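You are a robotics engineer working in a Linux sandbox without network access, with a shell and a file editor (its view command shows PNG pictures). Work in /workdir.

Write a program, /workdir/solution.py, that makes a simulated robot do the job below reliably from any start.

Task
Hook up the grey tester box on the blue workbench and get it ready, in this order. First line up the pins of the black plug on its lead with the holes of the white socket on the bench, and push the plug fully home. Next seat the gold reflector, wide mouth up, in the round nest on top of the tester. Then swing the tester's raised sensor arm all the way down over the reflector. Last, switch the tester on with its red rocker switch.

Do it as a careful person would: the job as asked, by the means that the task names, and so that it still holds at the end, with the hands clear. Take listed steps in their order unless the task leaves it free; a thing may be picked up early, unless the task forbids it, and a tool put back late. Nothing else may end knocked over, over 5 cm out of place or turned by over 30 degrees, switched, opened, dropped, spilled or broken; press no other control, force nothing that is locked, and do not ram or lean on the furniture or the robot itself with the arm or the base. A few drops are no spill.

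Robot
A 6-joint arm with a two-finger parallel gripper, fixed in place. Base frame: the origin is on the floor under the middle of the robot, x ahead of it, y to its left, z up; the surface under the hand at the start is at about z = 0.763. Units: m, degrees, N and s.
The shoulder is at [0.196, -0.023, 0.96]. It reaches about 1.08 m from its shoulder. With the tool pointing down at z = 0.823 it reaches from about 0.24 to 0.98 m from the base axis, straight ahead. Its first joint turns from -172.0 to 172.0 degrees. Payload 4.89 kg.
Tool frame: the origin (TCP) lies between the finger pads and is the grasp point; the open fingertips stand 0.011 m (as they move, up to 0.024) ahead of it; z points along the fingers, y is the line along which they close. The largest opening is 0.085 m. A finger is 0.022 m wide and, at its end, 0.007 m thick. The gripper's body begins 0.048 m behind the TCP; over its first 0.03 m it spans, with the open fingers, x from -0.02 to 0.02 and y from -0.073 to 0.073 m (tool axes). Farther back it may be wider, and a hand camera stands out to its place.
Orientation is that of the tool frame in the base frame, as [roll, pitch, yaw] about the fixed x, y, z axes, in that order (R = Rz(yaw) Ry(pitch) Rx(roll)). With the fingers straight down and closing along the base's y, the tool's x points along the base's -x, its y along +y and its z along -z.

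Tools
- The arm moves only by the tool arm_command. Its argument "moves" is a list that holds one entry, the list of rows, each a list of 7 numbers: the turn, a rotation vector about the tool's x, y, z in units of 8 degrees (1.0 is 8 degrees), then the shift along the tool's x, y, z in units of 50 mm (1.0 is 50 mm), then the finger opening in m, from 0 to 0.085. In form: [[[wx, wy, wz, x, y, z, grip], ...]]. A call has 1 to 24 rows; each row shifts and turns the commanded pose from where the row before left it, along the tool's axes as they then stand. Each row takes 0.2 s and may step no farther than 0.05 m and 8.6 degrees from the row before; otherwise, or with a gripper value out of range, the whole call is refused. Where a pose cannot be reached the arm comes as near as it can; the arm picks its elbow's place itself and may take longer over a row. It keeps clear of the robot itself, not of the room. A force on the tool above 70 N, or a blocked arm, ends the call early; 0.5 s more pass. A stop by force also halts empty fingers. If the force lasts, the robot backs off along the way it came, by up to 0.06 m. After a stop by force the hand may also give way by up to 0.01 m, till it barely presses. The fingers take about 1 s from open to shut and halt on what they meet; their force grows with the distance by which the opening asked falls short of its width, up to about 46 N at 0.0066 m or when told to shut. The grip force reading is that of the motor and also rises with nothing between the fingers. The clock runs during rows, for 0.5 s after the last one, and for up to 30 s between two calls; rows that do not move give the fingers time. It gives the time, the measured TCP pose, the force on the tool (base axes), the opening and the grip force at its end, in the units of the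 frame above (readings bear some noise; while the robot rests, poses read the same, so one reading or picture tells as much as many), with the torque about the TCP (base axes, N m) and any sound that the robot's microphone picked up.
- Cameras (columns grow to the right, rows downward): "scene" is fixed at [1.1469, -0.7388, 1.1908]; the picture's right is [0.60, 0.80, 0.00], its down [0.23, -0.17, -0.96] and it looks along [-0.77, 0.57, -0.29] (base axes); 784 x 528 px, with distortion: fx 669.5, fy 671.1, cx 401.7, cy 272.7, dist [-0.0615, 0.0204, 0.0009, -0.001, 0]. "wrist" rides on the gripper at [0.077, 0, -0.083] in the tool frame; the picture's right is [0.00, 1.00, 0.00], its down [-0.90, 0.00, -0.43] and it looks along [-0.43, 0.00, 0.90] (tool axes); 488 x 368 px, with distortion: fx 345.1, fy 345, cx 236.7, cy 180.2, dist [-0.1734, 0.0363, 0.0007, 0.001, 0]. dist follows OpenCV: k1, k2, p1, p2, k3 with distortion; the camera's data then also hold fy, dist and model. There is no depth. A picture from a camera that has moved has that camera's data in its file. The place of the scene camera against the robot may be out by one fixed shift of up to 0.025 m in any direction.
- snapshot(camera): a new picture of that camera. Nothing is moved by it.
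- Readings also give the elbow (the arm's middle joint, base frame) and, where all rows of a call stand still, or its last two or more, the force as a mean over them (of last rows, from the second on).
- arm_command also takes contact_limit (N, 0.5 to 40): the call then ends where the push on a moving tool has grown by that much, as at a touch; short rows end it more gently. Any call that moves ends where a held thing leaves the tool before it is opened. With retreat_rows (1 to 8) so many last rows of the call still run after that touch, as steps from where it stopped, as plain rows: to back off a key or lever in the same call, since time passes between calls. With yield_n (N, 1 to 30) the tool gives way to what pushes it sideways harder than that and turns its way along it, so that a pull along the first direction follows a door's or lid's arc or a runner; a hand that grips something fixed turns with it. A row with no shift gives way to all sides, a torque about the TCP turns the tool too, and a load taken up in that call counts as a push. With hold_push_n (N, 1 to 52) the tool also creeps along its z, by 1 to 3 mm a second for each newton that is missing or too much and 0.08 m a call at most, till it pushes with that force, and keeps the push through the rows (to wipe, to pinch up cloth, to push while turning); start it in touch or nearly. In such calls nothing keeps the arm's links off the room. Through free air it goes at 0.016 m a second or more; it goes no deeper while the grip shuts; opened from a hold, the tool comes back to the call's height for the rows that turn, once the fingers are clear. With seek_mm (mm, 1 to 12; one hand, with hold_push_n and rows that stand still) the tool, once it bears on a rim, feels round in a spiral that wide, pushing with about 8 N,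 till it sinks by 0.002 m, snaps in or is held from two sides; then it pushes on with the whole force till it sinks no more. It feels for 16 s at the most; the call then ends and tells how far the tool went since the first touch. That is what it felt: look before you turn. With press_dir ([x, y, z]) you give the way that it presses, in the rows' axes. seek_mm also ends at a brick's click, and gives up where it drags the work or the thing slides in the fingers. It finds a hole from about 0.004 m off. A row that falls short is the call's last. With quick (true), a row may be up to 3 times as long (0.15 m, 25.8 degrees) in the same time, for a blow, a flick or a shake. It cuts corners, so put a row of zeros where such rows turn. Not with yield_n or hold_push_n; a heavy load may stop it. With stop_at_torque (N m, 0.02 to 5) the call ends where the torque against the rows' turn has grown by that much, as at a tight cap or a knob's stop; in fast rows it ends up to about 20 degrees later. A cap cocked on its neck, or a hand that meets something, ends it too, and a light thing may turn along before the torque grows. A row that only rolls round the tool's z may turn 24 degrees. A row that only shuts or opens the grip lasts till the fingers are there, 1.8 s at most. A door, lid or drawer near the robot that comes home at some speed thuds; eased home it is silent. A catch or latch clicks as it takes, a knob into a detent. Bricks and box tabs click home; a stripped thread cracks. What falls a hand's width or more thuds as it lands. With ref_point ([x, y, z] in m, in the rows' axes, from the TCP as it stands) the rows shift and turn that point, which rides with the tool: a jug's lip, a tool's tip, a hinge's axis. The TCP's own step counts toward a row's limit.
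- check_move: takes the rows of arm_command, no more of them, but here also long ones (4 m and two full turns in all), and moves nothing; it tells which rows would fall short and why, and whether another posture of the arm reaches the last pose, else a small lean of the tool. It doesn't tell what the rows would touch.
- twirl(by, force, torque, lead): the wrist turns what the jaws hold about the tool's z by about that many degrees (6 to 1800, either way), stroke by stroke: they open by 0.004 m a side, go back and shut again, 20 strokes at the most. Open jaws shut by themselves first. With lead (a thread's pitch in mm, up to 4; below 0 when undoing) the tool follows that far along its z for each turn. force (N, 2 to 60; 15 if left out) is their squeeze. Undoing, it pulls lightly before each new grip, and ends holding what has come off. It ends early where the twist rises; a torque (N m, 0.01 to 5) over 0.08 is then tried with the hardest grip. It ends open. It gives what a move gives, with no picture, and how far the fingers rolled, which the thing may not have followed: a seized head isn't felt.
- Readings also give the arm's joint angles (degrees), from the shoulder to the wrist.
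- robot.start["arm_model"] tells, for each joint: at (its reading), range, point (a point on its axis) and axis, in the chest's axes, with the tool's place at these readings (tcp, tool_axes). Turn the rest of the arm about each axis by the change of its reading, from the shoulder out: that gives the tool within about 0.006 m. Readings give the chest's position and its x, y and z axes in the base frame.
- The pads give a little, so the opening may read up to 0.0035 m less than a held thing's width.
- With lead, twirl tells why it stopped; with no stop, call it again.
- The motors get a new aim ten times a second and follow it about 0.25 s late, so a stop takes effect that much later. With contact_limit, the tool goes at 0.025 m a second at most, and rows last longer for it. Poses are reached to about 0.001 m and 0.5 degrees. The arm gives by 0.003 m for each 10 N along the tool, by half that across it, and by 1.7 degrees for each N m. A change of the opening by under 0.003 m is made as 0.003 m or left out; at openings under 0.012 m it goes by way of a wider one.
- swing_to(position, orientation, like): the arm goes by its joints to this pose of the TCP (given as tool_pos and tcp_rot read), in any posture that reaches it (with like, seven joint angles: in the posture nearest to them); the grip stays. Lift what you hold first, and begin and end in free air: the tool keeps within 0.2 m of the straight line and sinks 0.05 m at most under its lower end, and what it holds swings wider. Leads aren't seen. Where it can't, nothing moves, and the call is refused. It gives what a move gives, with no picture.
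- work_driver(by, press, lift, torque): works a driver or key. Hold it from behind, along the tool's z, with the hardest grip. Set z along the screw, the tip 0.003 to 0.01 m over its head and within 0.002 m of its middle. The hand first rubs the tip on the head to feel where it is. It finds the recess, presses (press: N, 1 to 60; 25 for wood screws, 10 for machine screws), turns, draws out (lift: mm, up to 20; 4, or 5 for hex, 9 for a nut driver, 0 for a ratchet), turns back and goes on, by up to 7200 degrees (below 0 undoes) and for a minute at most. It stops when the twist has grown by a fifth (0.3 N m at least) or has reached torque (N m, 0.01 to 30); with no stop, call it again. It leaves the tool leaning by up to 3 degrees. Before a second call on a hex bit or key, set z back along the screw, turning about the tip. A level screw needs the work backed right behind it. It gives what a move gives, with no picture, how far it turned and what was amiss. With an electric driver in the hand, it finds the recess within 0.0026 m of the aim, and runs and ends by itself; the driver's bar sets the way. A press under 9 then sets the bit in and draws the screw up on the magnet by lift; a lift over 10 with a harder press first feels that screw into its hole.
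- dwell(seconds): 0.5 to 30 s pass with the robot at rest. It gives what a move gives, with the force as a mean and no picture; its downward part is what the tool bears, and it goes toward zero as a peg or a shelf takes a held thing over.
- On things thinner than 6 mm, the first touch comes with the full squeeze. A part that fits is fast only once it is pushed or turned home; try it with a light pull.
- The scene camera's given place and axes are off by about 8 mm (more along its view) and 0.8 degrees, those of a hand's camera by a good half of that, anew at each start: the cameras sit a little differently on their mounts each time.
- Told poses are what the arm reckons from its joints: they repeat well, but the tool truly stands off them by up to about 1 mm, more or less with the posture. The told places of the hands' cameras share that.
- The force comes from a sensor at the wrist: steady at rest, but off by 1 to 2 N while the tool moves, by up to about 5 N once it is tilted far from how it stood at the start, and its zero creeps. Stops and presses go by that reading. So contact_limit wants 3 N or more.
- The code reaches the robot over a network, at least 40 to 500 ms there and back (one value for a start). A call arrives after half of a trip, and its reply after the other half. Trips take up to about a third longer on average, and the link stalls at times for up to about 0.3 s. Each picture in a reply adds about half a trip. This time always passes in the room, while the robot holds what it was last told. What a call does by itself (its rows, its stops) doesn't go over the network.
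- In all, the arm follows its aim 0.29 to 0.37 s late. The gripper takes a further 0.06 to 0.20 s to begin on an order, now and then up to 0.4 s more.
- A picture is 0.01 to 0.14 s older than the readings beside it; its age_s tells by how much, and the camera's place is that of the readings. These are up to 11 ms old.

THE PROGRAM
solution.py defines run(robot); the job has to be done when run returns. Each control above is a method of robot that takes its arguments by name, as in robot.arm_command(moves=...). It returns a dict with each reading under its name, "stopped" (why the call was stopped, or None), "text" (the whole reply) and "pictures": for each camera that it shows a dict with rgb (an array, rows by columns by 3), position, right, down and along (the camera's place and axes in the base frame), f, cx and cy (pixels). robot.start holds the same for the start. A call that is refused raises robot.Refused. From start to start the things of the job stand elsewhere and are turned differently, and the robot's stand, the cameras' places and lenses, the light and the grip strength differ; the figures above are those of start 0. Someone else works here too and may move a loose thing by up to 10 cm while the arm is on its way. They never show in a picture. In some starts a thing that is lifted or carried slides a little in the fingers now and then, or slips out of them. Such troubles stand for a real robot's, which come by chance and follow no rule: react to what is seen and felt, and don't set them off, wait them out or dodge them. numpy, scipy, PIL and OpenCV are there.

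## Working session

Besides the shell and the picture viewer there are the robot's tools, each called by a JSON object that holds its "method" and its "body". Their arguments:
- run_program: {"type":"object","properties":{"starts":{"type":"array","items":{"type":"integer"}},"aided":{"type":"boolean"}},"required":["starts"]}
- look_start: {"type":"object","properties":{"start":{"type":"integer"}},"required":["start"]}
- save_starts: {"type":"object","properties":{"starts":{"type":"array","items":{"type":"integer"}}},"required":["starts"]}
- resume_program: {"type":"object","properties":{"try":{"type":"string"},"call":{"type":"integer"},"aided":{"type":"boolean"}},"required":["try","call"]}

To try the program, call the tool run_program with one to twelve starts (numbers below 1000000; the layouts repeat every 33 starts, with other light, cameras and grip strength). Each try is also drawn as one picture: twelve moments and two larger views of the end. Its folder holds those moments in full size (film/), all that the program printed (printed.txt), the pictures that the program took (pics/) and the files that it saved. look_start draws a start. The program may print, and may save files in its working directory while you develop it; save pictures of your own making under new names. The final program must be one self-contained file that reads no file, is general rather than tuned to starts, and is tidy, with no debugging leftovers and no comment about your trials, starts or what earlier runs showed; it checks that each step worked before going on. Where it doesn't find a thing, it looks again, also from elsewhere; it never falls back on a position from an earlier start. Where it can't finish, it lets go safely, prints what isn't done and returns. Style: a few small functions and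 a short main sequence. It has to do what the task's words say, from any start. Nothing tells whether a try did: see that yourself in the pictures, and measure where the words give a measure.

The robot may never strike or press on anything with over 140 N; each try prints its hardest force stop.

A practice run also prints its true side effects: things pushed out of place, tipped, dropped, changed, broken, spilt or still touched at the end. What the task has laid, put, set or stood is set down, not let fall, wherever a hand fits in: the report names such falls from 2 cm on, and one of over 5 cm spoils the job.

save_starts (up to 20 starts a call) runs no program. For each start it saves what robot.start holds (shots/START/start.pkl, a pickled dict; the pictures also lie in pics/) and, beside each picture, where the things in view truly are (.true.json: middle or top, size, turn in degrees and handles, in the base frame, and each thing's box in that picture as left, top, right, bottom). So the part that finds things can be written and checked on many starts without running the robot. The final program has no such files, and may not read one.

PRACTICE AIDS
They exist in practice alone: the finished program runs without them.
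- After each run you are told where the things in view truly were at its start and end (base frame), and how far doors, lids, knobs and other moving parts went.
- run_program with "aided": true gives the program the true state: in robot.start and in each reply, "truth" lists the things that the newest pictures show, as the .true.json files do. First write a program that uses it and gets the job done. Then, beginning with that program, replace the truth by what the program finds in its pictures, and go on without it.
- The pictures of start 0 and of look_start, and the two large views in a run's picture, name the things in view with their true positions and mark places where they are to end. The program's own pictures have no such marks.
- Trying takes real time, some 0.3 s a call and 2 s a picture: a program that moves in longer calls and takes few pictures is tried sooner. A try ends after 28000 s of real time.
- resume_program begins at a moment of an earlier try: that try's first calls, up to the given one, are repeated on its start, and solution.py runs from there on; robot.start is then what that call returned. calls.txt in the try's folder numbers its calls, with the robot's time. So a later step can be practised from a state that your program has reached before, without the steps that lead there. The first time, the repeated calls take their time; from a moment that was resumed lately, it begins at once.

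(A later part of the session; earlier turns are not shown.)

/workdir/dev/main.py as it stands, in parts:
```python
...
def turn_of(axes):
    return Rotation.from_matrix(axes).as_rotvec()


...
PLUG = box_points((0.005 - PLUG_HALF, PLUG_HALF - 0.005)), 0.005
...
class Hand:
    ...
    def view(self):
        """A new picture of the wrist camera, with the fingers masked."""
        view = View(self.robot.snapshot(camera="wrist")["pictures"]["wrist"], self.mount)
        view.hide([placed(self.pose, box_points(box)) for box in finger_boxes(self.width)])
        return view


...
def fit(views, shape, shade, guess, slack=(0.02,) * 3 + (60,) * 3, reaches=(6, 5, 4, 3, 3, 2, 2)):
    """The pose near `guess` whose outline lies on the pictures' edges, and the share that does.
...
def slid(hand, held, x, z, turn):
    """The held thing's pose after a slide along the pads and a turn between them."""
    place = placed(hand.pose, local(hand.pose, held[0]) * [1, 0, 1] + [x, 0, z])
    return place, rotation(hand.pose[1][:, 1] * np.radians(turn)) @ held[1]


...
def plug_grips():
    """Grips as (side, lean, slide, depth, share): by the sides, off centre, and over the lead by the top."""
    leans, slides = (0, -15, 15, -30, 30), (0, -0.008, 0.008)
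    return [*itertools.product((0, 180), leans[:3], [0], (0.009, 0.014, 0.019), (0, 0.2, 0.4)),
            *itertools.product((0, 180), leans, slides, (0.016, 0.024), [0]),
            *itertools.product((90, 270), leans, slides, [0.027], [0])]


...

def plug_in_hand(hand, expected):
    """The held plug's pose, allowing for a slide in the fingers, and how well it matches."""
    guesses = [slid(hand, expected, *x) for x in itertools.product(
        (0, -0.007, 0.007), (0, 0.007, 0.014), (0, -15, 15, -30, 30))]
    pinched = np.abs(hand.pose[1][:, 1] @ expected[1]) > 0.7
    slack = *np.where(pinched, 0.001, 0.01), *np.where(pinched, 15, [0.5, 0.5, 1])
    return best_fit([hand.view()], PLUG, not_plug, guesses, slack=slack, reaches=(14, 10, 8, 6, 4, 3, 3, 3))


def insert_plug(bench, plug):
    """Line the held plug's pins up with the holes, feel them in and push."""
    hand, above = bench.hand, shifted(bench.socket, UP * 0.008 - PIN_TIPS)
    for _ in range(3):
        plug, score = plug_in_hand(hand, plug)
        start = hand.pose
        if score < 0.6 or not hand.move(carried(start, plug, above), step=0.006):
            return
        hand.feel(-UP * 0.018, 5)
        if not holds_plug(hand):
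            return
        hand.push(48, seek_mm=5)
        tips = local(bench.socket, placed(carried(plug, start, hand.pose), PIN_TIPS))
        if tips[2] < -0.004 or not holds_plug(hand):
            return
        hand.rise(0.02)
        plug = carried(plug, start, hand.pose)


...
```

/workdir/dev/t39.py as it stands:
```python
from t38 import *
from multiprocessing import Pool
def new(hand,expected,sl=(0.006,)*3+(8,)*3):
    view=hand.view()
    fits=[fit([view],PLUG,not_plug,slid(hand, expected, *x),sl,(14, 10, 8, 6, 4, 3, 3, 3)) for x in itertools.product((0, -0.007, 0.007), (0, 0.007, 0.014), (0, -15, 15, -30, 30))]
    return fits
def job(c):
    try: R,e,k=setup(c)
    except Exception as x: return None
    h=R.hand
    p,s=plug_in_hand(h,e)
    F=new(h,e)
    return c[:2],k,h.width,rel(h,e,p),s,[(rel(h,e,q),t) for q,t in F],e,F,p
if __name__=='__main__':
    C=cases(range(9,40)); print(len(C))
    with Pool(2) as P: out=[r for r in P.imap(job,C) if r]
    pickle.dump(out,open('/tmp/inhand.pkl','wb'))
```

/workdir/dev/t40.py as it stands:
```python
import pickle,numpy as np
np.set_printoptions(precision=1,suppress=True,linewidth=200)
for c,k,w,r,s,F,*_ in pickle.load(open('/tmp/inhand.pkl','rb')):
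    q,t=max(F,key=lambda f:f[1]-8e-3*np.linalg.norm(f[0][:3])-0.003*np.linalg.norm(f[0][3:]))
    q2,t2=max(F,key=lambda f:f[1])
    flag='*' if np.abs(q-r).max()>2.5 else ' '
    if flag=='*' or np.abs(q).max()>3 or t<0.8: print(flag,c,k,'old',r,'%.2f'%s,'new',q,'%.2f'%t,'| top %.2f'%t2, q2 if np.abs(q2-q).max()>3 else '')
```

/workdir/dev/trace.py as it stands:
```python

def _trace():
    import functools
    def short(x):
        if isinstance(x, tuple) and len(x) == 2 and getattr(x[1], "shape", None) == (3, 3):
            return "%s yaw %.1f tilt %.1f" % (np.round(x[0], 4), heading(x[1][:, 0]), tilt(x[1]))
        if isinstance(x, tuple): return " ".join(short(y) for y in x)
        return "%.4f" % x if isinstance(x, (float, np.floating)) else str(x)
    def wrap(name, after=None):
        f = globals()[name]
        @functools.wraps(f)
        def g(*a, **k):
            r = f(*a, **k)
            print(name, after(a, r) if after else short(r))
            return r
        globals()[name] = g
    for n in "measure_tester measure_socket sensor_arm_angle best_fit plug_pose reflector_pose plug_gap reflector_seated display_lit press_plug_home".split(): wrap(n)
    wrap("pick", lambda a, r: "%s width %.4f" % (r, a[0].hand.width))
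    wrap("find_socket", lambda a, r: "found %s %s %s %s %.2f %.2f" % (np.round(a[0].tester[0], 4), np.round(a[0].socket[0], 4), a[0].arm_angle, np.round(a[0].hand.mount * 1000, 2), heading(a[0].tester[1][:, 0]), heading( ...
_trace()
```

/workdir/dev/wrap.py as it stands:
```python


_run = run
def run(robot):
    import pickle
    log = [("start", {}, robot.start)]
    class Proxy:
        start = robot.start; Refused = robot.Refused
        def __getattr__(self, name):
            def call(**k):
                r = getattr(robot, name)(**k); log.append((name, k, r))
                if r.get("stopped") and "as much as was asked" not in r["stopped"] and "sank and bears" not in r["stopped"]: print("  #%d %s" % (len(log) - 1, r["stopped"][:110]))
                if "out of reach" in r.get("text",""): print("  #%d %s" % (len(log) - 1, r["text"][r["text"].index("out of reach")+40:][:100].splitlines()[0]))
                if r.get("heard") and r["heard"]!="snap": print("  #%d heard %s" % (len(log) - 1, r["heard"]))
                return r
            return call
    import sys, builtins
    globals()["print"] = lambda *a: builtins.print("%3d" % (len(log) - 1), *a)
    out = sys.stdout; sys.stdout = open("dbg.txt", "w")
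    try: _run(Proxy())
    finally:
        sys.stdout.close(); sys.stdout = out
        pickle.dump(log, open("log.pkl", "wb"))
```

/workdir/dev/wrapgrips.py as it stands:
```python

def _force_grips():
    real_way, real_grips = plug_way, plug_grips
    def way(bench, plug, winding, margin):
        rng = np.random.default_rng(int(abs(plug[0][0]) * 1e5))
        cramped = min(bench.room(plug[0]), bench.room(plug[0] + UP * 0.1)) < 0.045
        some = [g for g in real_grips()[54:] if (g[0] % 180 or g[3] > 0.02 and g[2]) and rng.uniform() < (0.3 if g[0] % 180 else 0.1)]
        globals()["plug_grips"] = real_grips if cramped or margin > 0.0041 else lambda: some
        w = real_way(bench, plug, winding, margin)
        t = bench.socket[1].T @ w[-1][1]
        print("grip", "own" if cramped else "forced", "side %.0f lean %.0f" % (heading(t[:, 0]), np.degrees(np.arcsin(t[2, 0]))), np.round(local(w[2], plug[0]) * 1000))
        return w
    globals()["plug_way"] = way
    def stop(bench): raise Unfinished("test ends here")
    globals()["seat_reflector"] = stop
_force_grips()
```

```bash
cd /workdir/dev; cp main.py main_v8.py; python - <<'E'
s=open('main.py').read()
a=s.index('def plug_in_hand'); b=s.index('def insert_plug')
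s=s[:a]+'''def plug_in_hand(hand, expected):
    """The held plug's pose and how well it matches; of like matches, the one that has slid least."""
    views, likely = [hand.view()], slid(hand, expected, 0, 0.003, 0)

    def merit(found):
        (place, axes), score = found
        turn = turn_of(axes.T @ likely[1])
        return score - 10 * np.linalg.norm(place - likely[0]) - 0.18 * np.linalg.norm(turn)

    slides = itertools.product((0, -0.007, 0.007), (0, -0.007, 0.007, 0.014), (0, -15, 15, -30, 30))
    return max((fit(views, PLUG, not_plug, slid(hand, expected, *slide), slack=(0.006,) * 3 + (8,) * 3,
                    reaches=(14, 10, 8, 6, 4, 3, 3, 3)) for slide in slides), key=merit)


'''+s[b:]
open('main.py','w').write(s)
E
OMP_NUM_THREADS=1 python t39.py; python t40.py; cat main.py trace.py wrapgrips.py wrap.py > ../solution.py; sed -i 's/"measure_tester measure_socket/"plug_in_hand measure_tester measure_socket/' trace.py; cat main.py trace.py wrapgrips.py wrap.py > ../solution.py
```

```text
83
  (9, 15) 36 old [ 0.2 -0.3 10.  -2.  19.2 -0. ] 0.94 new [ 0.2 -0.3 10.  -2.  19.2 -0. ] 0.94 | top 0.94 
  (9, 16) 44 old [-0.  -0.2  5.5 -0.3 -6.4  1.1] 0.92 new [-0.2 -0.2  5.8 -0.3 -5.9  1.1] 0.92 | top 0.92 
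  (12, 40) 36 old [  1.5  -1.2   4.   -0.3 -13.3   0.8] 0.90 new [  1.5  -1.2   4.   -0.3 -13.3   0.8] 0.90 | top 0.90 
  (13, 48) 59 old [-1.9  0.5  3.2 -0.7  2.6 -0.3] 0.95 new [-1.9  0.5  3.2 -0.7  2.6 -0.3] 0.95 | top 0.95 
  (21, 66) 55 old [ 0.1 -0.6  4.2 -1.5  2.  -1.2] 0.93 new [ 0.  -0.6  4.4 -1.4  1.9 -1.1] 0.93 | top 0.93 
  (21, 68) 57 old [-4.5 -0.5  6.1  0.2 -2.5 -0.1] 0.93 new [-4.5 -0.5  6.1  0.2 -2.5 -0.1] 0.93 | top 0.93 
  (22, 76) 44 old [-0.9 -4.9  2.8  0.3 -0.4  0.1] 0.87 new [-1.  -4.9  2.9  0.2 -0.4  0.1] 0.86 | top 0.88 [-0.5 -5.1  2.8 -0.5 -5.9 -0.4]
  (22, 79) 41 old [10.2  3.5  9.5 14.   1.3 -5.3] 0.53 new [10.2  3.5  9.5 14.   1.3 -5.3] 0.53 | top 0.60 [-3.6  6.6 31.  11.8 -2.  -5.5]
  (26, 101) 43 old [-1.1  0.1  3.   0.2  0.8 -0.7] 0.93 new [-1.1  0.1  3.   0.2  0.8 -0.7] 0.93 | top 0.93 
* (31, 27) 49 old [ 0.3  1.1  1.4 -3.7  1.6 -0.4] 0.72 new [  2.4   0.5  -5.   -1.6 -11.1   3.6] 0.78 | top 0.78 
  (31, 56) 38 old [ 1.6 -0.6  0.2  4.6  3.5  0.9] 0.99 new [ 1.6 -0.6  0.2  4.6  3.5  0.9] 0.99 | top 0.99 
  (31, 60) 51 old [ 0.8  1.6  0.3 -7.6  2.8 -0.1] 0.70 new [ 1.   1.6 -0.1 -7.5  2.4  0. ] 0.70 | top 0.72 [ 0.7  1.6 -0.2 -9.9  9.  -1.7]
  (31, 60) 99 old [ 1.6  4.  -1.6  0.2  5.8  0.4] 0.95 new [ 1.6  4.  -1.6  0.2  5.8  0.4] 0.95 | top 0.95 
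  (31, 62) 38 old [ 0.3 -0.4 -0.5 -0.5  1.3  1.1] 0.76 new [ 0.3 -0.4 -0.5 -0.5  1.3  1.1] 0.76 | top 0.76 
  (31, 62) 66 old [ 2.4 -0.4  1.   3.5 -0.6  0.1] 0.99 new [ 2.4 -0.4  1.   3.5 -0.6  0.1] 0.99 | top 1.00 
```

{"method": "run_program", "body": {"starts": [27,60,93,62,95,56]}}

```text
start 27: the program ran to its end; ended at 170 s after 76 calls; force stops 0; side effects: none; picture: runs/032_start27/film.png
truly, at the start (base frame, m): tester plug middle [0.749, -0.17, 0.783], turned 149.0 degrees; socket middle [0.827, -0.145, 0.789], turned 45.0 degrees; gold reflector middle [0.453, -0.311, 0.782], turned -79.0 degrees; tester nest top [0.558, -0.505, 0.803], turned 45.0 degrees; sensor arm middle [0.52, -0.37, 0.911], turned to 120.0 degrees (shut 0.0, open 120.0); power switch middle [0.653, -0.493, 0.809], turned to -12.0 degrees (shut -12.0, open 12.0); reflector middle [0.301, -0.653, 0.786], turned -143.0 degrees; reflector middle [0.239, -0.721, 0.786], turned -119.0 degrees; reflector middle [0.18, -0.784, 0.786], turned 108.0 degrees; grey work tray middle [0.274, -0.751, 0.773], turned 47.0 degrees; reflector middle [0.361, -0.718, 0.786], turned -179.0 degrees; frosted lens middle [0.388, -0.552, 0.764], turned 45.0 degrees; reflector middle [0.306, -0.778, 0.786], turned 75.0 degrees
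truly, at the end (base frame, m): tester plug middle [0.828, -0.145, 0.806], turned 46.0 degrees; socket middle [0.827, -0.145, 0.789], turned 45.0 degrees; gold reflector middle [0.453, -0.311, 0.782], turned -79.0 degrees; tester nest top [0.558, -0.505, 0.803], turned 45.0 degrees; sensor arm middle [0.52, -0.37, 0.911], turned to 120.0 degrees (shut 0.0, open 120.0); power switch middle [0.653, -0.493, 0.809], turned to -12.0 degrees (shut -12.0, open 12.0); tester lead middle [0.706, -0.25, 0.778]; job card middle [0.983, -0.116, 0.759], turned 133.0 degrees; bench scale middle [0.991, -0.307, 0.767], turned 41.0 degrees; reset button middle [0.893, -0.424, 0.798], slid to -0.0 (shut 0.0, open 0.003); count button middle [0.868, -0.449, 0.798], slid to -0.0 (shut 0.0, open 0.003); test button middle [0.683, -0.463, 0.808], slid to -0.0 (shut 0.0, open 0.003); bench scale tare button middle [1.09, -0.335, 0.777], slid to -0.0 (shut 0.0, open 0.002); rubber stamp middle [0.873, -0.548, 0.797], turned 45.0 degrees
truly, parts that move: sensor arm turns from 0 (shut) to 120 (open) degrees: 120 at the start, 120 to 120 on the way, 120 at the end; power switch turns from -12 (shut) to 12 (open) degrees: -12 at the start, -12 to -12 on the way, -12 at the end; test button slides from 0 (shut) to 3 (open) mm: -0 at the start, -0 to -0 on the way, -0 at the end; count button slides from 0 (shut) to 3 (open) mm: -0 at the start, -0 to -0 on the way, -0 at the end; reset button slides from 0 (shut) to 3 (open) mm: -0 at the start, -0 to -0 on the way, -0 at the end; bench scale tare button slides from 0 (shut) to 2 (open) mm: -0 at the start, -0 to -0 on the way, -0 at the end

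start 60: the program ran to its end; ended at 141 s after 75 calls; force stops 0; side effects: none; picture: runs/032_start60/film.png
truly, at the start (base frame, m): tester plug middle [0.749, -0.17, 0.783], turned 149.0 degrees; socket middle [0.827, -0.146, 0.789], turned 45.0 degrees; gold reflector middle [0.452, -0.311, 0.782], turned -79.0 degrees; tester nest top [0.558, -0.505, 0.803], turned 45.0 degrees; sensor arm middle [0.52, -0.37, 0.911], turned to 120.0 degrees (shut 0.0, open 120.0); power switch middle [0.653, -0.493, 0.809], turned to -12.0 degrees (shut -12.0, open 12.0); reflector middle [0.3, -0.653, 0.786], turned -143.0 degrees; frosted lens middle [0.388, -0.552, 0.764], turned 45.0 degrees; black lens tray middle [0.417, -0.584, 0.767], turned 42.0 degrees; reflector middle [0.238, -0.721, 0.786], turned -119.0 degrees; reflector middle [0.361, -0.718, 0.786], turned -179.0 degrees; frosted lens middle [0.448, -0.617, 0.764], turned 45.0 degrees; grey work tray middle [0.273, -0.751, 0.773], turned 47.0 degrees; reflector middle [0.306, -0.778, 0.786], turned 75.0 degrees; reflector middle [0.18, -0.784, 0.786], turned 108.0 degrees
truly, at the end (base frame, m): tester plug middle [0.828, -0.146, 0.806], turned 46.0 degrees; socket middle [0.827, -0.146, 0.789], turned 45.0 degrees; gold reflector middle [0.452, -0.311, 0.782], turned -79.0 degrees; tester nest top [0.558, -0.505, 0.803], turned 45.0 degrees; sensor arm middle [0.52, -0.37, 0.911], turned to 120.0 degrees (shut 0.0, open 120.0); power switch middle [0.653, -0.493, 0.809], turned to -12.0 degrees (shut -12.0, open 12.0); tester lead middle [0.705, -0.25, 0.778]; job card middle [0.983, -0.116, 0.759], turned 133.0 degrees; bench scale middle [0.991, -0.307, 0.767],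 turned 41.0 degrees; reset button middle [0.893, -0.424, 0.798], slid to -0.0 (shut 0.0, open 0.003); count button middle [0.868, -0.449, 0.798], slid to -0.0 (shut 0.0, open 0.003); test button middle [0.683, -0.464, 0.808], slid to -0.0 (shut 0.0, open 0.003); rubber stamp middle [0.873, -0.548, 0.797], turned 45.0 degrees
truly, parts that move: sensor arm turns from 0 (shut) to 120 (open) degrees: 120 at the start, 120 to 120 on the way, 120 at the end; power switch turns from -12 (shut) to 12 (open) degrees: -12 at the start, -12 to -12 on the way, -12 at the end; test button slides from 0 (shut) to 3 (open) mm: -0 at the start, -0 to -0 on the way, -0 at the end; reset button slides from 0 (shut) to 3 (open) mm: -0 at the start, -0 to -0 on the way, -0 at the end; count button slides from 0 (shut) to 3 (open) mm: -0 at the start, -0 to -0 on the way, -0 at the end; bench scale tare button slides from 0 (shut) to 2 (open) mm: -0 at the start, -0 to -0 on the way, -0 at the end

start 93: the program ran to its end; ended at 115 s after 59 calls; force stops 0; side effects: none; picture: runs/032_start93/film.png
truly, at the start (base frame, m): tester plug middle [0.749, -0.17, 0.783], turned 149.0 degrees; socket middle [0.827, -0.145, 0.789], turned 45.0 degrees; gold reflector middle [0.453, -0.311, 0.782], turned -79.0 degrees; tester nest top [0.558, -0.505, 0.803], turned 45.0 degrees; sensor arm middle [0.52, -0.37, 0.911], turned to 120.0 degrees (shut 0.0, open 120.0); power switch middle [0.653, -0.493, 0.809], turned to -12.0 degrees (shut -12.0, open 12.0); tester lead middle [0.702, -0.257, 0.771]
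truly, at the end (base frame, m): tester plug middle [0.828, -0.145, 0.806], turned 46.0 degrees; socket middle [0.827, -0.145, 0.789], turned 45.0 degrees; gold reflector middle [0.453, -0.311, 0.782], turned -79.0 degrees; tester nest top [0.558, -0.505, 0.803], turned 45.0 degrees; sensor arm middle [0.52, -0.37, 0.911], turned to 120.0 degrees (shut 0.0, open 120.0); power switch middle [0.653, -0.493, 0.809], turned to -12.0 degrees (shut -12.0, open 12.0); tester lead middle [0.705, -0.25, 0.778]; job card middle [0.983, -0.116, 0.759], turned 133.0 degrees; bench scale middle [0.991, -0.307, 0.767], turned 41.0 degrees; reset button middle [0.893, -0.424, 0.798], slid to -0.0 (shut 0.0, open 0.003); count button middle [0.868, -0.449, 0.798], slid to -0.0 (shut 0.0, open 0.003); test button middle [0.683, -0.463, 0.808], slid to -0.0 (shut 0.0, open 0.003); bench scale tare button middle [1.09, -0.335, 0.777], slid to -0.0 (shut 0.0, open 0.002); rubber stamp middle [0.873, -0.548, 0.797], turned 45.0 degrees
truly, parts that move: sensor arm turns from 0 (shut) to 120 (open) degrees: 120 at the start, 120 to 120 on the way, 120 at the end; power switch turns from -12 (shut) to 12 (open) degrees: -12 at the start, -12 to -12 on the way, -12 at the end; test button slides from 0 (shut) to 3 (open) mm: -0 at the start, -0 to -0 on the way, -0 at the end; count button slides from 0 (shut) to 3 (open) mm: -0 at the start, -0 to -0 on the way, -0 at the end; reset button slides from 0 (shut) to 3 (open) mm: -0 at the start, -0 to -0 on the way, -0 at the end; bench scale tare button slides from 0 (shut) to 2 (open) mm: -0 at the start, -0 to -0 on the way, -0 at the end

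start 62: the program ran to its end; ended at 126 s after 60 calls; force stops 0; side effects: none; picture: runs/032_start62/film.png
truly, at the start (base frame, m): tester plug middle [0.592, -0.315, 0.784], turned -88.0 degrees; socket middle [0.885, -0.129, 0.794], turned 47.0 degrees; gold reflector middle [0.417, -0.167, 0.786], turned 4.0 degrees; tester nest top [0.626, -0.496, 0.808], turned 47.0 degrees; sensor arm middle [0.584, -0.363, 0.915], turned to 120.0 degrees (shut 0.0, open 120.0); power switch middle [0.72, -0.482, 0.813], turned to -12.0 degrees (shut -12.0, open 12.0); tester lead middle [0.606, -0.303, 0.776]; test button middle [0.75, -0.451, 0.812], slid to -0.0 (shut 0.0, open 0.003); frosted lens middle [0.457, -0.549, 0.768], turned 47.0 degrees
truly, at the end (base frame, m): tester plug middle [0.885, -0.129, 0.81], turned 47.0 degrees; socket middle [0.885, -0.129, 0.794], turned 47.0 degrees; gold reflector middle [0.417, -0.167, 0.786], turned 4.0 degrees; tester nest top [0.626, -0.496, 0.808], turned 47.0 degrees; sensor arm middle [0.584, -0.363, 0.915], turned to 120.0 degrees (shut 0.0, open 120.0); power switch middle [0.72, -0.482, 0.813], turned to -12.0 degrees (shut -12.0, open 12.0); tester lead middle [0.754, -0.23, 0.803]; job card middle [1.039, -0.096, 0.763], turned 135.0 degrees; bench scale middle [1.053, -0.286, 0.772], turned 43.0 degrees; reset button middle [0.959, -0.406, 0.802], slid to -0.0 (shut 0.0, open 0.003); count button middle [0.934, -0.432, 0.802], slid to -0.0 (shut 0.0, open 0.003); test button middle [0.75, -0.451, 0.812], slid to -0.0 (shut 0.0, open 0.003); rubber stamp middle [0.942, -0.531, 0.802], turned 47.0 degrees
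truly, parts that move: sensor arm turns from 0 (shut) to 120 (open) degrees: 120 at the start, 120 to 120 on the way, 120 at the end; power switch turns from -12 (shut) to 12 (open) degrees: -12 at the start, -12 to -12 on the way, -12 at the end; test button slides from 0 (shut) to 3 (open) mm: -0 at the start, -0 to -0 on the way, -0 at the end; count button slides from 0 (shut) to 3 (open) mm: -0 at the start, -0 to -0 on the way, -0 at the end; reset button slides from 0 (shut) to 3 (open) mm: -0 at the start, -0 to -0 on the way, -0 at the end; bench scale tare button slides from 0 (shut) to 2 (open) mm: -0 at the start, -0 to -0 on the way, -0 at the end

start 95: the program ran to its end; ended at 128 s after 66 calls; force stops 0; side effects: none; picture: runs/032_start95/film.png
truly, at the start (base frame, m): tester plug middle [0.592, -0.315, 0.784], turned -88.0 degrees; socket middle [0.885, -0.129, 0.794], turned 47.0 degrees; gold reflector middle [0.417, -0.167, 0.786], turned 4.0 degrees; tester nest top [0.626, -0.496, 0.808], turned 47.0 degrees; sensor arm middle [0.584, -0.363, 0.915], turned to 120.0 degrees (shut 0.0, open 120.0); power switch middle [0.72, -0.482, 0.813], turned to -12.0 degrees (shut -12.0, open 12.0); tester lead middle [0.606, -0.303, 0.776]
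truly, at the end (base frame, m): tester plug middle [0.885, -0.129, 0.81], turned 47.0 degrees; socket middle [0.885, -0.129, 0.794], turned 47.0 degrees; gold reflector middle [0.417, -0.167, 0.786], turned 4.0 degrees; tester nest top [0.626, -0.496, 0.808], turned 47.0 degrees; sensor arm middle [0.584, -0.363, 0.915], turned to 120.0 degrees (shut 0.0, open 120.0); power switch middle [0.72, -0.482, 0.813], turned to -12.0 degrees (shut -12.0, open 12.0); tester lead middle [0.754, -0.23, 0.803]; job card middle [1.039, -0.096, 0.763], turned 135.0 degrees; bench scale middle [1.053, -0.286, 0.772], turned 43.0 degrees; reset button middle [0.959, -0.406, 0.802], slid to -0.0 (shut 0.0, open 0.003); count button middle [0.934, -0.432, 0.802], slid to -0.0 (shut 0.0, open 0.003); test button middle [0.75, -0.451, 0.812], slid to -0.0 (shut 0.0, open 0.003); bench scale tare button middle [1.152, -0.311, 0.782], slid to -0.0 (shut 0.0, open 0.002); rubber stamp middle [0.942, -0.531, 0.802], turned 47.0 degrees
truly, parts that move: sensor arm turns from 0 (shut) to 120 (open) degrees: 120 at the start, 120 to 120 on the way, 120 at the end; power switch turns from -12 (shut) to 12 (open) degrees: -12 at the start, -12 to -12 on the way, -12 at the end; test button slides from 0 (shut) to 3 (open) mm: -0 at the start, -0 to -0 on the way, -0 at the end; count button slides from 0 (shut) to 3 (open) mm: -0 at the start, -0 to -0 on the way, -0 at the end; reset button slides from 0 (shut) to 3 (open) mm: -0 at the start, -0 to -0 on the way, -0 at the end; bench scale tare button slides from 0 (shut) to 2 (open) mm: -0 at the start, -0 to -0 on the way, -0 at the end

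start 56: the program ran to its end; ended at 145 s after 61 calls; force stops 0; side effects: none; picture: runs/032_start56/film.png
truly, at the start (base frame, m): tester plug middle [0.744, -0.419, 0.784], turned -148.0 degrees; socket middle [0.813, -0.195, 0.791], turned 40.0 degrees; gold reflector middle [0.1, -0.382, 0.783], turned -132.0 degrees; tester nest top [0.51, -0.526, 0.805], turned 40.0 degrees; sensor arm middle [0.485, -0.389, 0.912], turned to 120.0 degrees (shut 0.0, open 120.0); power switch middle [0.606, -0.524, 0.81], turned to -12.0 degrees (shut -12.0, open 12.0); reflector middle [0.24, -0.649, 0.787], turned -148.0 degrees; frosted lens middle [0.336, -0.557, 0.765], turned 40.0 degrees; black lens tray middle [0.362, -0.591, 0.769], turned 37.0 degrees; reflector middle [0.171, -0.71, 0.787], turned -124.0 degrees; reflector middle [0.293, -0.719, 0.787], turned 175.0 degrees; frosted lens middle [0.39, -0.627, 0.765], turned 40.0 degrees; grey work tray middle [0.203, -0.744, 0.775], turned 42.0 degrees; reflector middle [0.233, -0.774, 0.787], turned 69.0 degrees; reflector middle [0.107, -0.768, 0.787], turned 103.0 degrees
truly, at the end (base frame, m): tester plug middle [0.813, -0.195, 0.807], turned 40.0 degrees; socket middle [0.813, -0.195, 0.791], turned 40.0 degrees; gold reflector middle [0.1, -0.382, 0.783], turned -132.0 degrees; tester nest top [0.51, -0.526, 0.805], turned 40.0 degrees; sensor arm middle [0.485, -0.389, 0.912], turned to 120.0 degrees (shut 0.0, open 120.0); power switch middle [0.606, -0.524, 0.81], turned to -12.0 degrees (shut -12.0, open 12.0); tester lead middle [0.676, -0.281, 0.78]; job card middle [0.97, -0.18, 0.76], turned 128.0 degrees; bench scale middle [0.96, -0.371, 0.769], turned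 36.0 degrees; reset button middle [0.852, -0.478, 0.799], slid to -0.0 (shut 0.0, open 0.003); count button middle [0.824, -0.501, 0.799], slid to -0.0 (shut 0.0, open 0.003); test button middle [0.638, -0.497, 0.809], slid to -0.0 (shut 0.0, open 0.003); bench scale tare button middle [1.055, -0.409, 0.779], slid to -0.0 (shut 0.0, open 0.002); rubber stamp middle [0.819, -0.6, 0.799], turned 40.0 degrees
truly, parts that move: sensor arm turns from 0 (shut) to 120 (open) degrees: 120 at the start, 120 to 120 on the way, 120 at the end; power switch turns from -12 (shut) to 12 (open) degrees: -12 at the start, -12 to -12 on the way, -12 at the end; test button slides from 0 (shut) to 3 (open) mm: -0 at the start, -0 to -0 on the way, -0 at the end; count button slides from 0 (shut) to 3 (open) mm: -0 at the start, -0 to -0 on the way, -0 at the end; reset button slides from 0 (shut) to 3 (open) mm: -0 at the start, -0 to -0 on the way, -0 at the end; bench scale tare button slides from 0 (shut) to 2 (open) mm: -0 at the start, -0 to -0 on the way, -0 at the end
```

```bash
cd /workdir/dev; for s in 27 60 93 62 95 56; do echo == $s; grep -v "measure_\|sensor_arm\|best_fit\|find_socket" ../runs/032_start$s/dbg.txt | cut -c1-130; done
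```

```text
== 27
 41 plug_pose [ 0.7489 -0.1699  0.7931] yaw 149.0 tilt 3.0
 42 grip own side 90 lean 0 [ 0.  0. 27.]
 47 pick True width 0.0344
 49 plug_in_hand [ 0.8255 -0.1438  0.8617] yaw 46.8 tilt 9.5 0.8272
 54 plug_in_hand [ 0.8331 -0.1495  0.8483] yaw 45.4 tilt 8.6 0.9485
 64 plug_gap -0.0000
 74 plug_gap -0.0005
 74 press_plug_home True
 74 Stopped: test ends here. Not done: stop, swing sensor arm, switch on
== 60
 45 plug_pose [ 0.749  -0.1704  0.7912] yaw 149.5 tilt 2.6
 46 grip own side 90 lean 0 [-0. -0. 27.]
 51 pick True width 0.0360
 53 plug_in_hand [ 0.8273 -0.145   0.8566] yaw 46.0 tilt 15.2 0.7159
 63 plug_gap 0.0093
 73 plug_gap -0.0000
 73 press_plug_home True
 73 Stopped: test ends here. Not done: stop, swing sensor arm, switch on
== 93
 29 plug_pose [ 0.7495 -0.1704  0.7927] yaw 149.5 tilt 2.9
 30 grip own side 90 lean 0 [-0.  0. 27.]
 35 pick True width 0.0347
 37 plug_in_hand [ 0.8276 -0.1446  0.86  ] yaw 45.0 tilt 3.5 0.8508
 47 plug_gap 0.0067
 57 plug_gap -0.0004
 57 press_plug_home True
 57 Stopped: test ends here. Not done: stop, swing sensor arm, switch on
== 62
 29 plug_pose [ 0.5869 -0.3166  0.7921] yaw -88.8 tilt 33.4
 30 grip own side 180 lean -30 [-0.  0. 16.]
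 35 pick True width 0.0359
 38 plug_in_hand [ 0.8845 -0.133   0.8634] yaw 45.4 tilt 1.0 0.8111
 48 plug_gap -0.0000
 58 plug_gap -0.0005
 58 press_plug_home True
 58 Stopped: test ends here. Not done: stop, swing sensor arm, switch on
== 95
 35 plug_pose [ 0.5869 -0.3162  0.7929] yaw -88.2 tilt 32.5
 36 grip own side 180 lean -30 [ 0.  0. 16.]
 41 pick True width 0.0365
 44 plug_in_hand [ 0.8849 -0.1289  0.865 ] yaw 46.7 tilt 0.7 0.7334
 54 plug_gap 0.0000
 64 plug_gap -0.0008
 64 press_plug_home True
 64 Stopped: test ends here. Not done: stop, swing sensor arm, switch on
== 56
 29 plug_pose [ 0.7447 -0.4191  0.7938] yaw -147.6 tilt 0.7
 30 grip forced side -90 lean -15 [-0.  0. 27.]
 35 pick True width 0.0360
 38 plug_in_hand [ 0.8142 -0.1929  0.8609] yaw 38.5 tilt 10.9 0.9755
 43   #43 rm can: row 4 (row 4: joint 3 at its end (1 is at the shoulder); short by 0.007 m and 0.0 degrees)
 49 plug_gap 0.0049
 59 plug_gap -0.0008
 59 press_plug_home True
 59 Stopped: test ends here. Not done: stop, swing sensor arm, switch on
```

```bash
cd /workdir/dev; sed 's/leans, slides, \[0.027\]/leans, slides, [0.0295]/' main.py > /tmp/m.py; grep -n "0.0295" /tmp/m.py; cat /tmp/m.py trace.py wrapgrips.py wrap.py > ../solution.py
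```

```text
808:            *itertools.product((90, 270), leans, slides, [0.0295], [0])]
```

{"method": "run_program", "body": {"starts": [27,60,93]}}

```text
start 27: the program ran to its end; ended at 192 s after 89 calls; force stops 0; side effects: none; picture: runs/033_start27/film.png
truly, at the start (base frame, m): tester plug middle [0.749, -0.17, 0.783], turned 149.0 degrees; socket middle [0.827, -0.145, 0.789], turned 45.0 degrees; gold reflector middle [0.453, -0.311, 0.782], turned -79.0 degrees; tester nest top [0.558, -0.505, 0.803], turned 45.0 degrees; sensor arm middle [0.52, -0.37, 0.911], turned to 120.0 degrees (shut 0.0, open 120.0); power switch middle [0.653, -0.493, 0.809], turned to -12.0 degrees (shut -12.0, open 12.0); reflector middle [0.301, -0.653, 0.786], turned -143.0 degrees; reflector middle [0.239, -0.721, 0.786], turned -119.0 degrees; reflector middle [0.18, -0.784, 0.786], turned 108.0 degrees; grey work tray middle [0.274, -0.751, 0.773], turned 47.0 degrees; reflector middle [0.361, -0.718, 0.786], turned -179.0 degrees; frosted lens middle [0.388, -0.552, 0.764], turned 45.0 degrees; reflector middle [0.306, -0.778, 0.786], turned 75.0 degrees
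truly, at the end (base frame, m): tester plug middle [0.828, -0.145, 0.806], turned 46.0 degrees; socket middle [0.827, -0.145, 0.789], turned 45.0 degrees; gold reflector middle [0.453, -0.311, 0.782], turned -79.0 degrees; tester nest top [0.558, -0.505, 0.803], turned 45.0 degrees; sensor arm middle [0.52, -0.37, 0.911], turned to 120.0 degrees (shut 0.0, open 120.0); power switch middle [0.653, -0.493, 0.809], turned to -12.0 degrees (shut -12.0, open 12.0); tester lead middle [0.706, -0.25, 0.778]; job card middle [0.983, -0.116, 0.759], turned 133.0 degrees; bench scale middle [0.991, -0.307, 0.767], turned 41.0 degrees; reset button middle [0.893, -0.424, 0.798], slid to -0.0 (shut 0.0, open 0.003); count button middle [0.868, -0.449, 0.798], slid to -0.0 (shut 0.0, open 0.003); test button middle [0.683, -0.463, 0.808], slid to -0.0 (shut 0.0, open 0.003); bench scale tare button middle [1.09, -0.335, 0.777], slid to -0.0 (shut 0.0, open 0.002); rubber stamp middle [0.873, -0.548, 0.797], turned 45.0 degrees
truly, parts that move: sensor arm turns from 0 (shut) to 120 (open) degrees: 120 at the start, 120 to 120 on the way, 120 at the end; power switch turns from -12 (shut) to 12 (open) degrees: -12 at the start, -12 to -12 on the way, -12 at the end; test button slides from 0 (shut) to 3 (open) mm: -0 at the start, -0 to -0 on the way, -0 at the end; count button slides from 0 (shut) to 3 (open) mm: -0 at the start, -0 to -0 on the way, -0 at the end; reset button slides from 0 (shut) to 3 (open) mm: -0 at the start, -0 to -0 on the way, -0 at the end; bench scale tare button slides from 0 (shut) to 2 (open) mm: -0 at the start, -0 to -0 on the way, -0 at the end

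start 60: the program ran to its end; ended at 145 s after 75 calls; force stops 0; side effects: none; picture: runs/033_start60/film.png
truly, at the start (base frame, m): tester plug middle [0.749, -0.17, 0.783], turned 149.0 degrees; socket middle [0.827, -0.146, 0.789], turned 45.0 degrees; gold reflector middle [0.452, -0.311, 0.782], turned -79.0 degrees; tester nest top [0.558, -0.505, 0.803], turned 45.0 degrees; sensor arm middle [0.52, -0.37, 0.911], turned to 120.0 degrees (shut 0.0, open 120.0); power switch middle [0.653, -0.493, 0.809], turned to -12.0 degrees (shut -12.0, open 12.0); reflector middle [0.3, -0.653, 0.786], turned -143.0 degrees; frosted lens middle [0.388, -0.552, 0.764], turned 45.0 degrees; black lens tray middle [0.417, -0.584, 0.767], turned 42.0 degrees; reflector middle [0.238, -0.721, 0.786], turned -119.0 degrees; reflector middle [0.361, -0.718, 0.786], turned -179.0 degrees; frosted lens middle [0.448, -0.617, 0.764], turned 45.0 degrees; grey work tray middle [0.273, -0.751, 0.773], turned 47.0 degrees; reflector middle [0.306, -0.778, 0.786], turned 75.0 degrees; reflector middle [0.18, -0.784, 0.786], turned 108.0 degrees
truly, at the end (base frame, m): tester plug middle [0.827, -0.146, 0.806], turned 46.0 degrees; socket middle [0.827, -0.146, 0.789], turned 45.0 degrees; gold reflector middle [0.452, -0.311, 0.782], turned -79.0 degrees; tester nest top [0.558, -0.505, 0.803], turned 45.0 degrees; sensor arm middle [0.52, -0.37, 0.911], turned to 120.0 degrees (shut 0.0, open 120.0); power switch middle [0.653, -0.493, 0.809], turned to -12.0 degrees (shut -12.0, open 12.0); tester lead middle [0.705, -0.25, 0.778]; job card middle [0.983, -0.116, 0.759], turned 133.0 degrees; bench scale middle [0.991, -0.307, 0.767],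 turned 41.0 degrees; reset button middle [0.893, -0.424, 0.798], slid to -0.0 (shut 0.0, open 0.003); count button middle [0.868, -0.449, 0.798], slid to -0.0 (shut 0.0, open 0.003); test button middle [0.683, -0.464, 0.808], slid to -0.0 (shut 0.0, open 0.003); rubber stamp middle [0.873, -0.548, 0.797], turned 45.0 degrees
truly, parts that move: sensor arm turns from 0 (shut) to 120 (open) degrees: 120 at the start, 120 to 120 on the way, 120 at the end; power switch turns from -12 (shut) to 12 (open) degrees: -12 at the start, -12 to -12 on the way, -12 at the end; test button slides from 0 (shut) to 3 (open) mm: -0 at the start, -0 to -0 on the way, -0 at the end; reset button slides from 0 (shut) to 3 (open) mm: -0 at the start, -0 to -0 on the way, -0 at the end; count button slides from 0 (shut) to 3 (open) mm: -0 at the start, -0 to -0 on the way, -0 at the end; bench scale tare button slides from 0 (shut) to 2 (open) mm: -0 at the start, -0 to -0 on the way, -0 at the end

start 93: the program ran to its end; ended at 124 s after 59 calls; force stops 0; side effects: none; picture: runs/033_start93/film.png
truly, at the start (base frame, m): tester plug middle [0.749, -0.17, 0.783], turned 149.0 degrees; socket middle [0.827, -0.145, 0.789], turned 45.0 degrees; gold reflector middle [0.453, -0.311, 0.782], turned -79.0 degrees; tester nest top [0.558, -0.505, 0.803], turned 45.0 degrees; sensor arm middle [0.52, -0.37, 0.911], turned to 120.0 degrees (shut 0.0, open 120.0); power switch middle [0.653, -0.493, 0.809], turned to -12.0 degrees (shut -12.0, open 12.0); tester lead middle [0.702, -0.257, 0.771]
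truly, at the end (base frame, m): tester plug middle [0.828, -0.145, 0.806], turned 46.0 degrees; socket middle [0.827, -0.145, 0.789], turned 45.0 degrees; gold reflector middle [0.453, -0.311, 0.782], turned -79.0 degrees; tester nest top [0.558, -0.505, 0.803], turned 45.0 degrees; sensor arm middle [0.52, -0.37, 0.911], turned to 120.0 degrees (shut 0.0, open 120.0); power switch middle [0.653, -0.493, 0.809], turned to -12.0 degrees (shut -12.0, open 12.0); tester lead middle [0.706, -0.25, 0.778]; job card middle [0.983, -0.116, 0.759], turned 133.0 degrees; bench scale middle [0.991, -0.307, 0.767], turned 41.0 degrees; reset button middle [0.893, -0.424, 0.798], slid to -0.0 (shut 0.0, open 0.003); count button middle [0.868, -0.449, 0.798], slid to -0.0 (shut 0.0, open 0.003); test button middle [0.683, -0.463, 0.808], slid to -0.0 (shut 0.0, open 0.003); bench scale tare button middle [1.09, -0.335, 0.777], slid to -0.0 (shut 0.0, open 0.002); rubber stamp middle [0.873, -0.548, 0.797], turned 45.0 degrees
truly, parts that move: sensor arm turns from 0 (shut) to 120 (open) degrees: 120 at the start, 120 to 120 on the way, 120 at the end; power switch turns from -12 (shut) to 12 (open) degrees: -12 at the start, -12 to -12 on the way, -12 at the end; test button slides from 0 (shut) to 3 (open) mm: -0 at the start, -0 to -0 on the way, -0 at the end; count button slides from 0 (shut) to 3 (open) mm: -0 at the start, -0 to -0 on the way, -0 at the end; reset button slides from 0 (shut) to 3 (open) mm: -0 at the start, -0 to -0 on the way, -0 at the end; bench scale tare button slides from 0 (shut) to 2 (open) mm: -0 at the start, -0 to -0 on the way, -0 at the end
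```

```bash
cd /workdir/dev; for s in 27 60 93; do echo == $s; grep -v "measure_\|sensor_arm\|best_fit\|find_socket" ../runs/033_start$s/dbg.txt | cut -c1-130; done
```

```text
== 27
 41 plug_pose [ 0.7489 -0.17    0.7928] yaw 149.1 tilt 2.8
 42 grip own side 90 lean 0 [-0. -0. 30.]
 47 pick True width 0.0340
 48   #48 stopped in row 7: the held thing left the tool; the commanded pose is now the measured one
 59 plug_pose [ 0.7442 -0.1638  0.7929] yaw 149.8 tilt 2.6
 60 grip own side 0 lean 0 [-8. -0. 16.]
 65 pick True width 0.0360
 67 plug_in_hand [ 0.8254 -0.1462  0.8584] yaw 46.3 tilt 0.5 0.9318
 77 plug_gap -0.0001
 87 plug_gap -0.0002
 87 press_plug_home True
 87 Stopped: test ends here. Not done: stop, swing sensor arm, switch on
== 60
 45 plug_pose [ 0.7491 -0.1704  0.791 ] yaw 149.7 tilt 2.4
 46 grip own side 90 lean 0 [ 0.  0. 30.]
 51 pick True width 0.0348
 53 plug_in_hand [ 0.8267 -0.1446  0.856 ] yaw 45.8 tilt 6.1 0.7595
 63 plug_gap 0.0002
 73 plug_gap 0.0002
 73 press_plug_home True
 73 Stopped: test ends here. Not done: stop, swing sensor arm, switch on
== 93
 29 plug_pose [ 0.7495 -0.1705  0.7926] yaw 149.5 tilt 3.0
 30 grip own side 90 lean 0 [-0. -0. 30.]
 35 pick True width 0.0339
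 37 plug_in_hand [ 0.8278 -0.1461  0.8564] yaw 46.3 tilt 2.7 0.7201
 47 plug_gap -0.0001
 57 plug_gap -0.0003
 57 press_plug_home True
 57 Stopped: test ends here. Not done: stop, swing sensor arm, switch on
```

```bash
cd /workdir/dev; sed -i 's/leans, slides, \[0.027\]/leans, slides, [0.0285]/' main.py; cp main.py ../solution.py; python -m pyflakes ../solution.py 2>&1 | head; python -c "import ast;ast.parse(open('/workdir/solution.py').read())"; awk 'length>116' ../solution.py | wc -l; grep -n "open(\|pickle\|truth\|print(" ../solution.py; ls ../runs | sed 's/.*start//' | sort -n | uniq | tr '\n' ' '; ls ../shots | sort -n | tr '\n' ' '
```

```text
python3.13: No module named pyflakes
0
1152:    print(f"Stopped: {why}. Not done:", ", ".join(step.__name__.replace("_", " ") for step in steps))
0 1 2 3 4 5 6 7 8 9 10 11 12 13 14 15 16 17 18 19 20 21 22 23 24 25 26 27 28 29 33 34 35 36 37 38 39 40 41 42 43 44 45 46 47 48 49 50 51 52 56 57 60 62 66 67 68 69 70 71 72 73 74 75 76 77 78 79 80 81 82 83 84 85 93 95 101 103 104 106 108 112 115 137 0 1 2 3 4 5 6 7 8 9 10 11 12 13 14 15 16 17 18 19 
```

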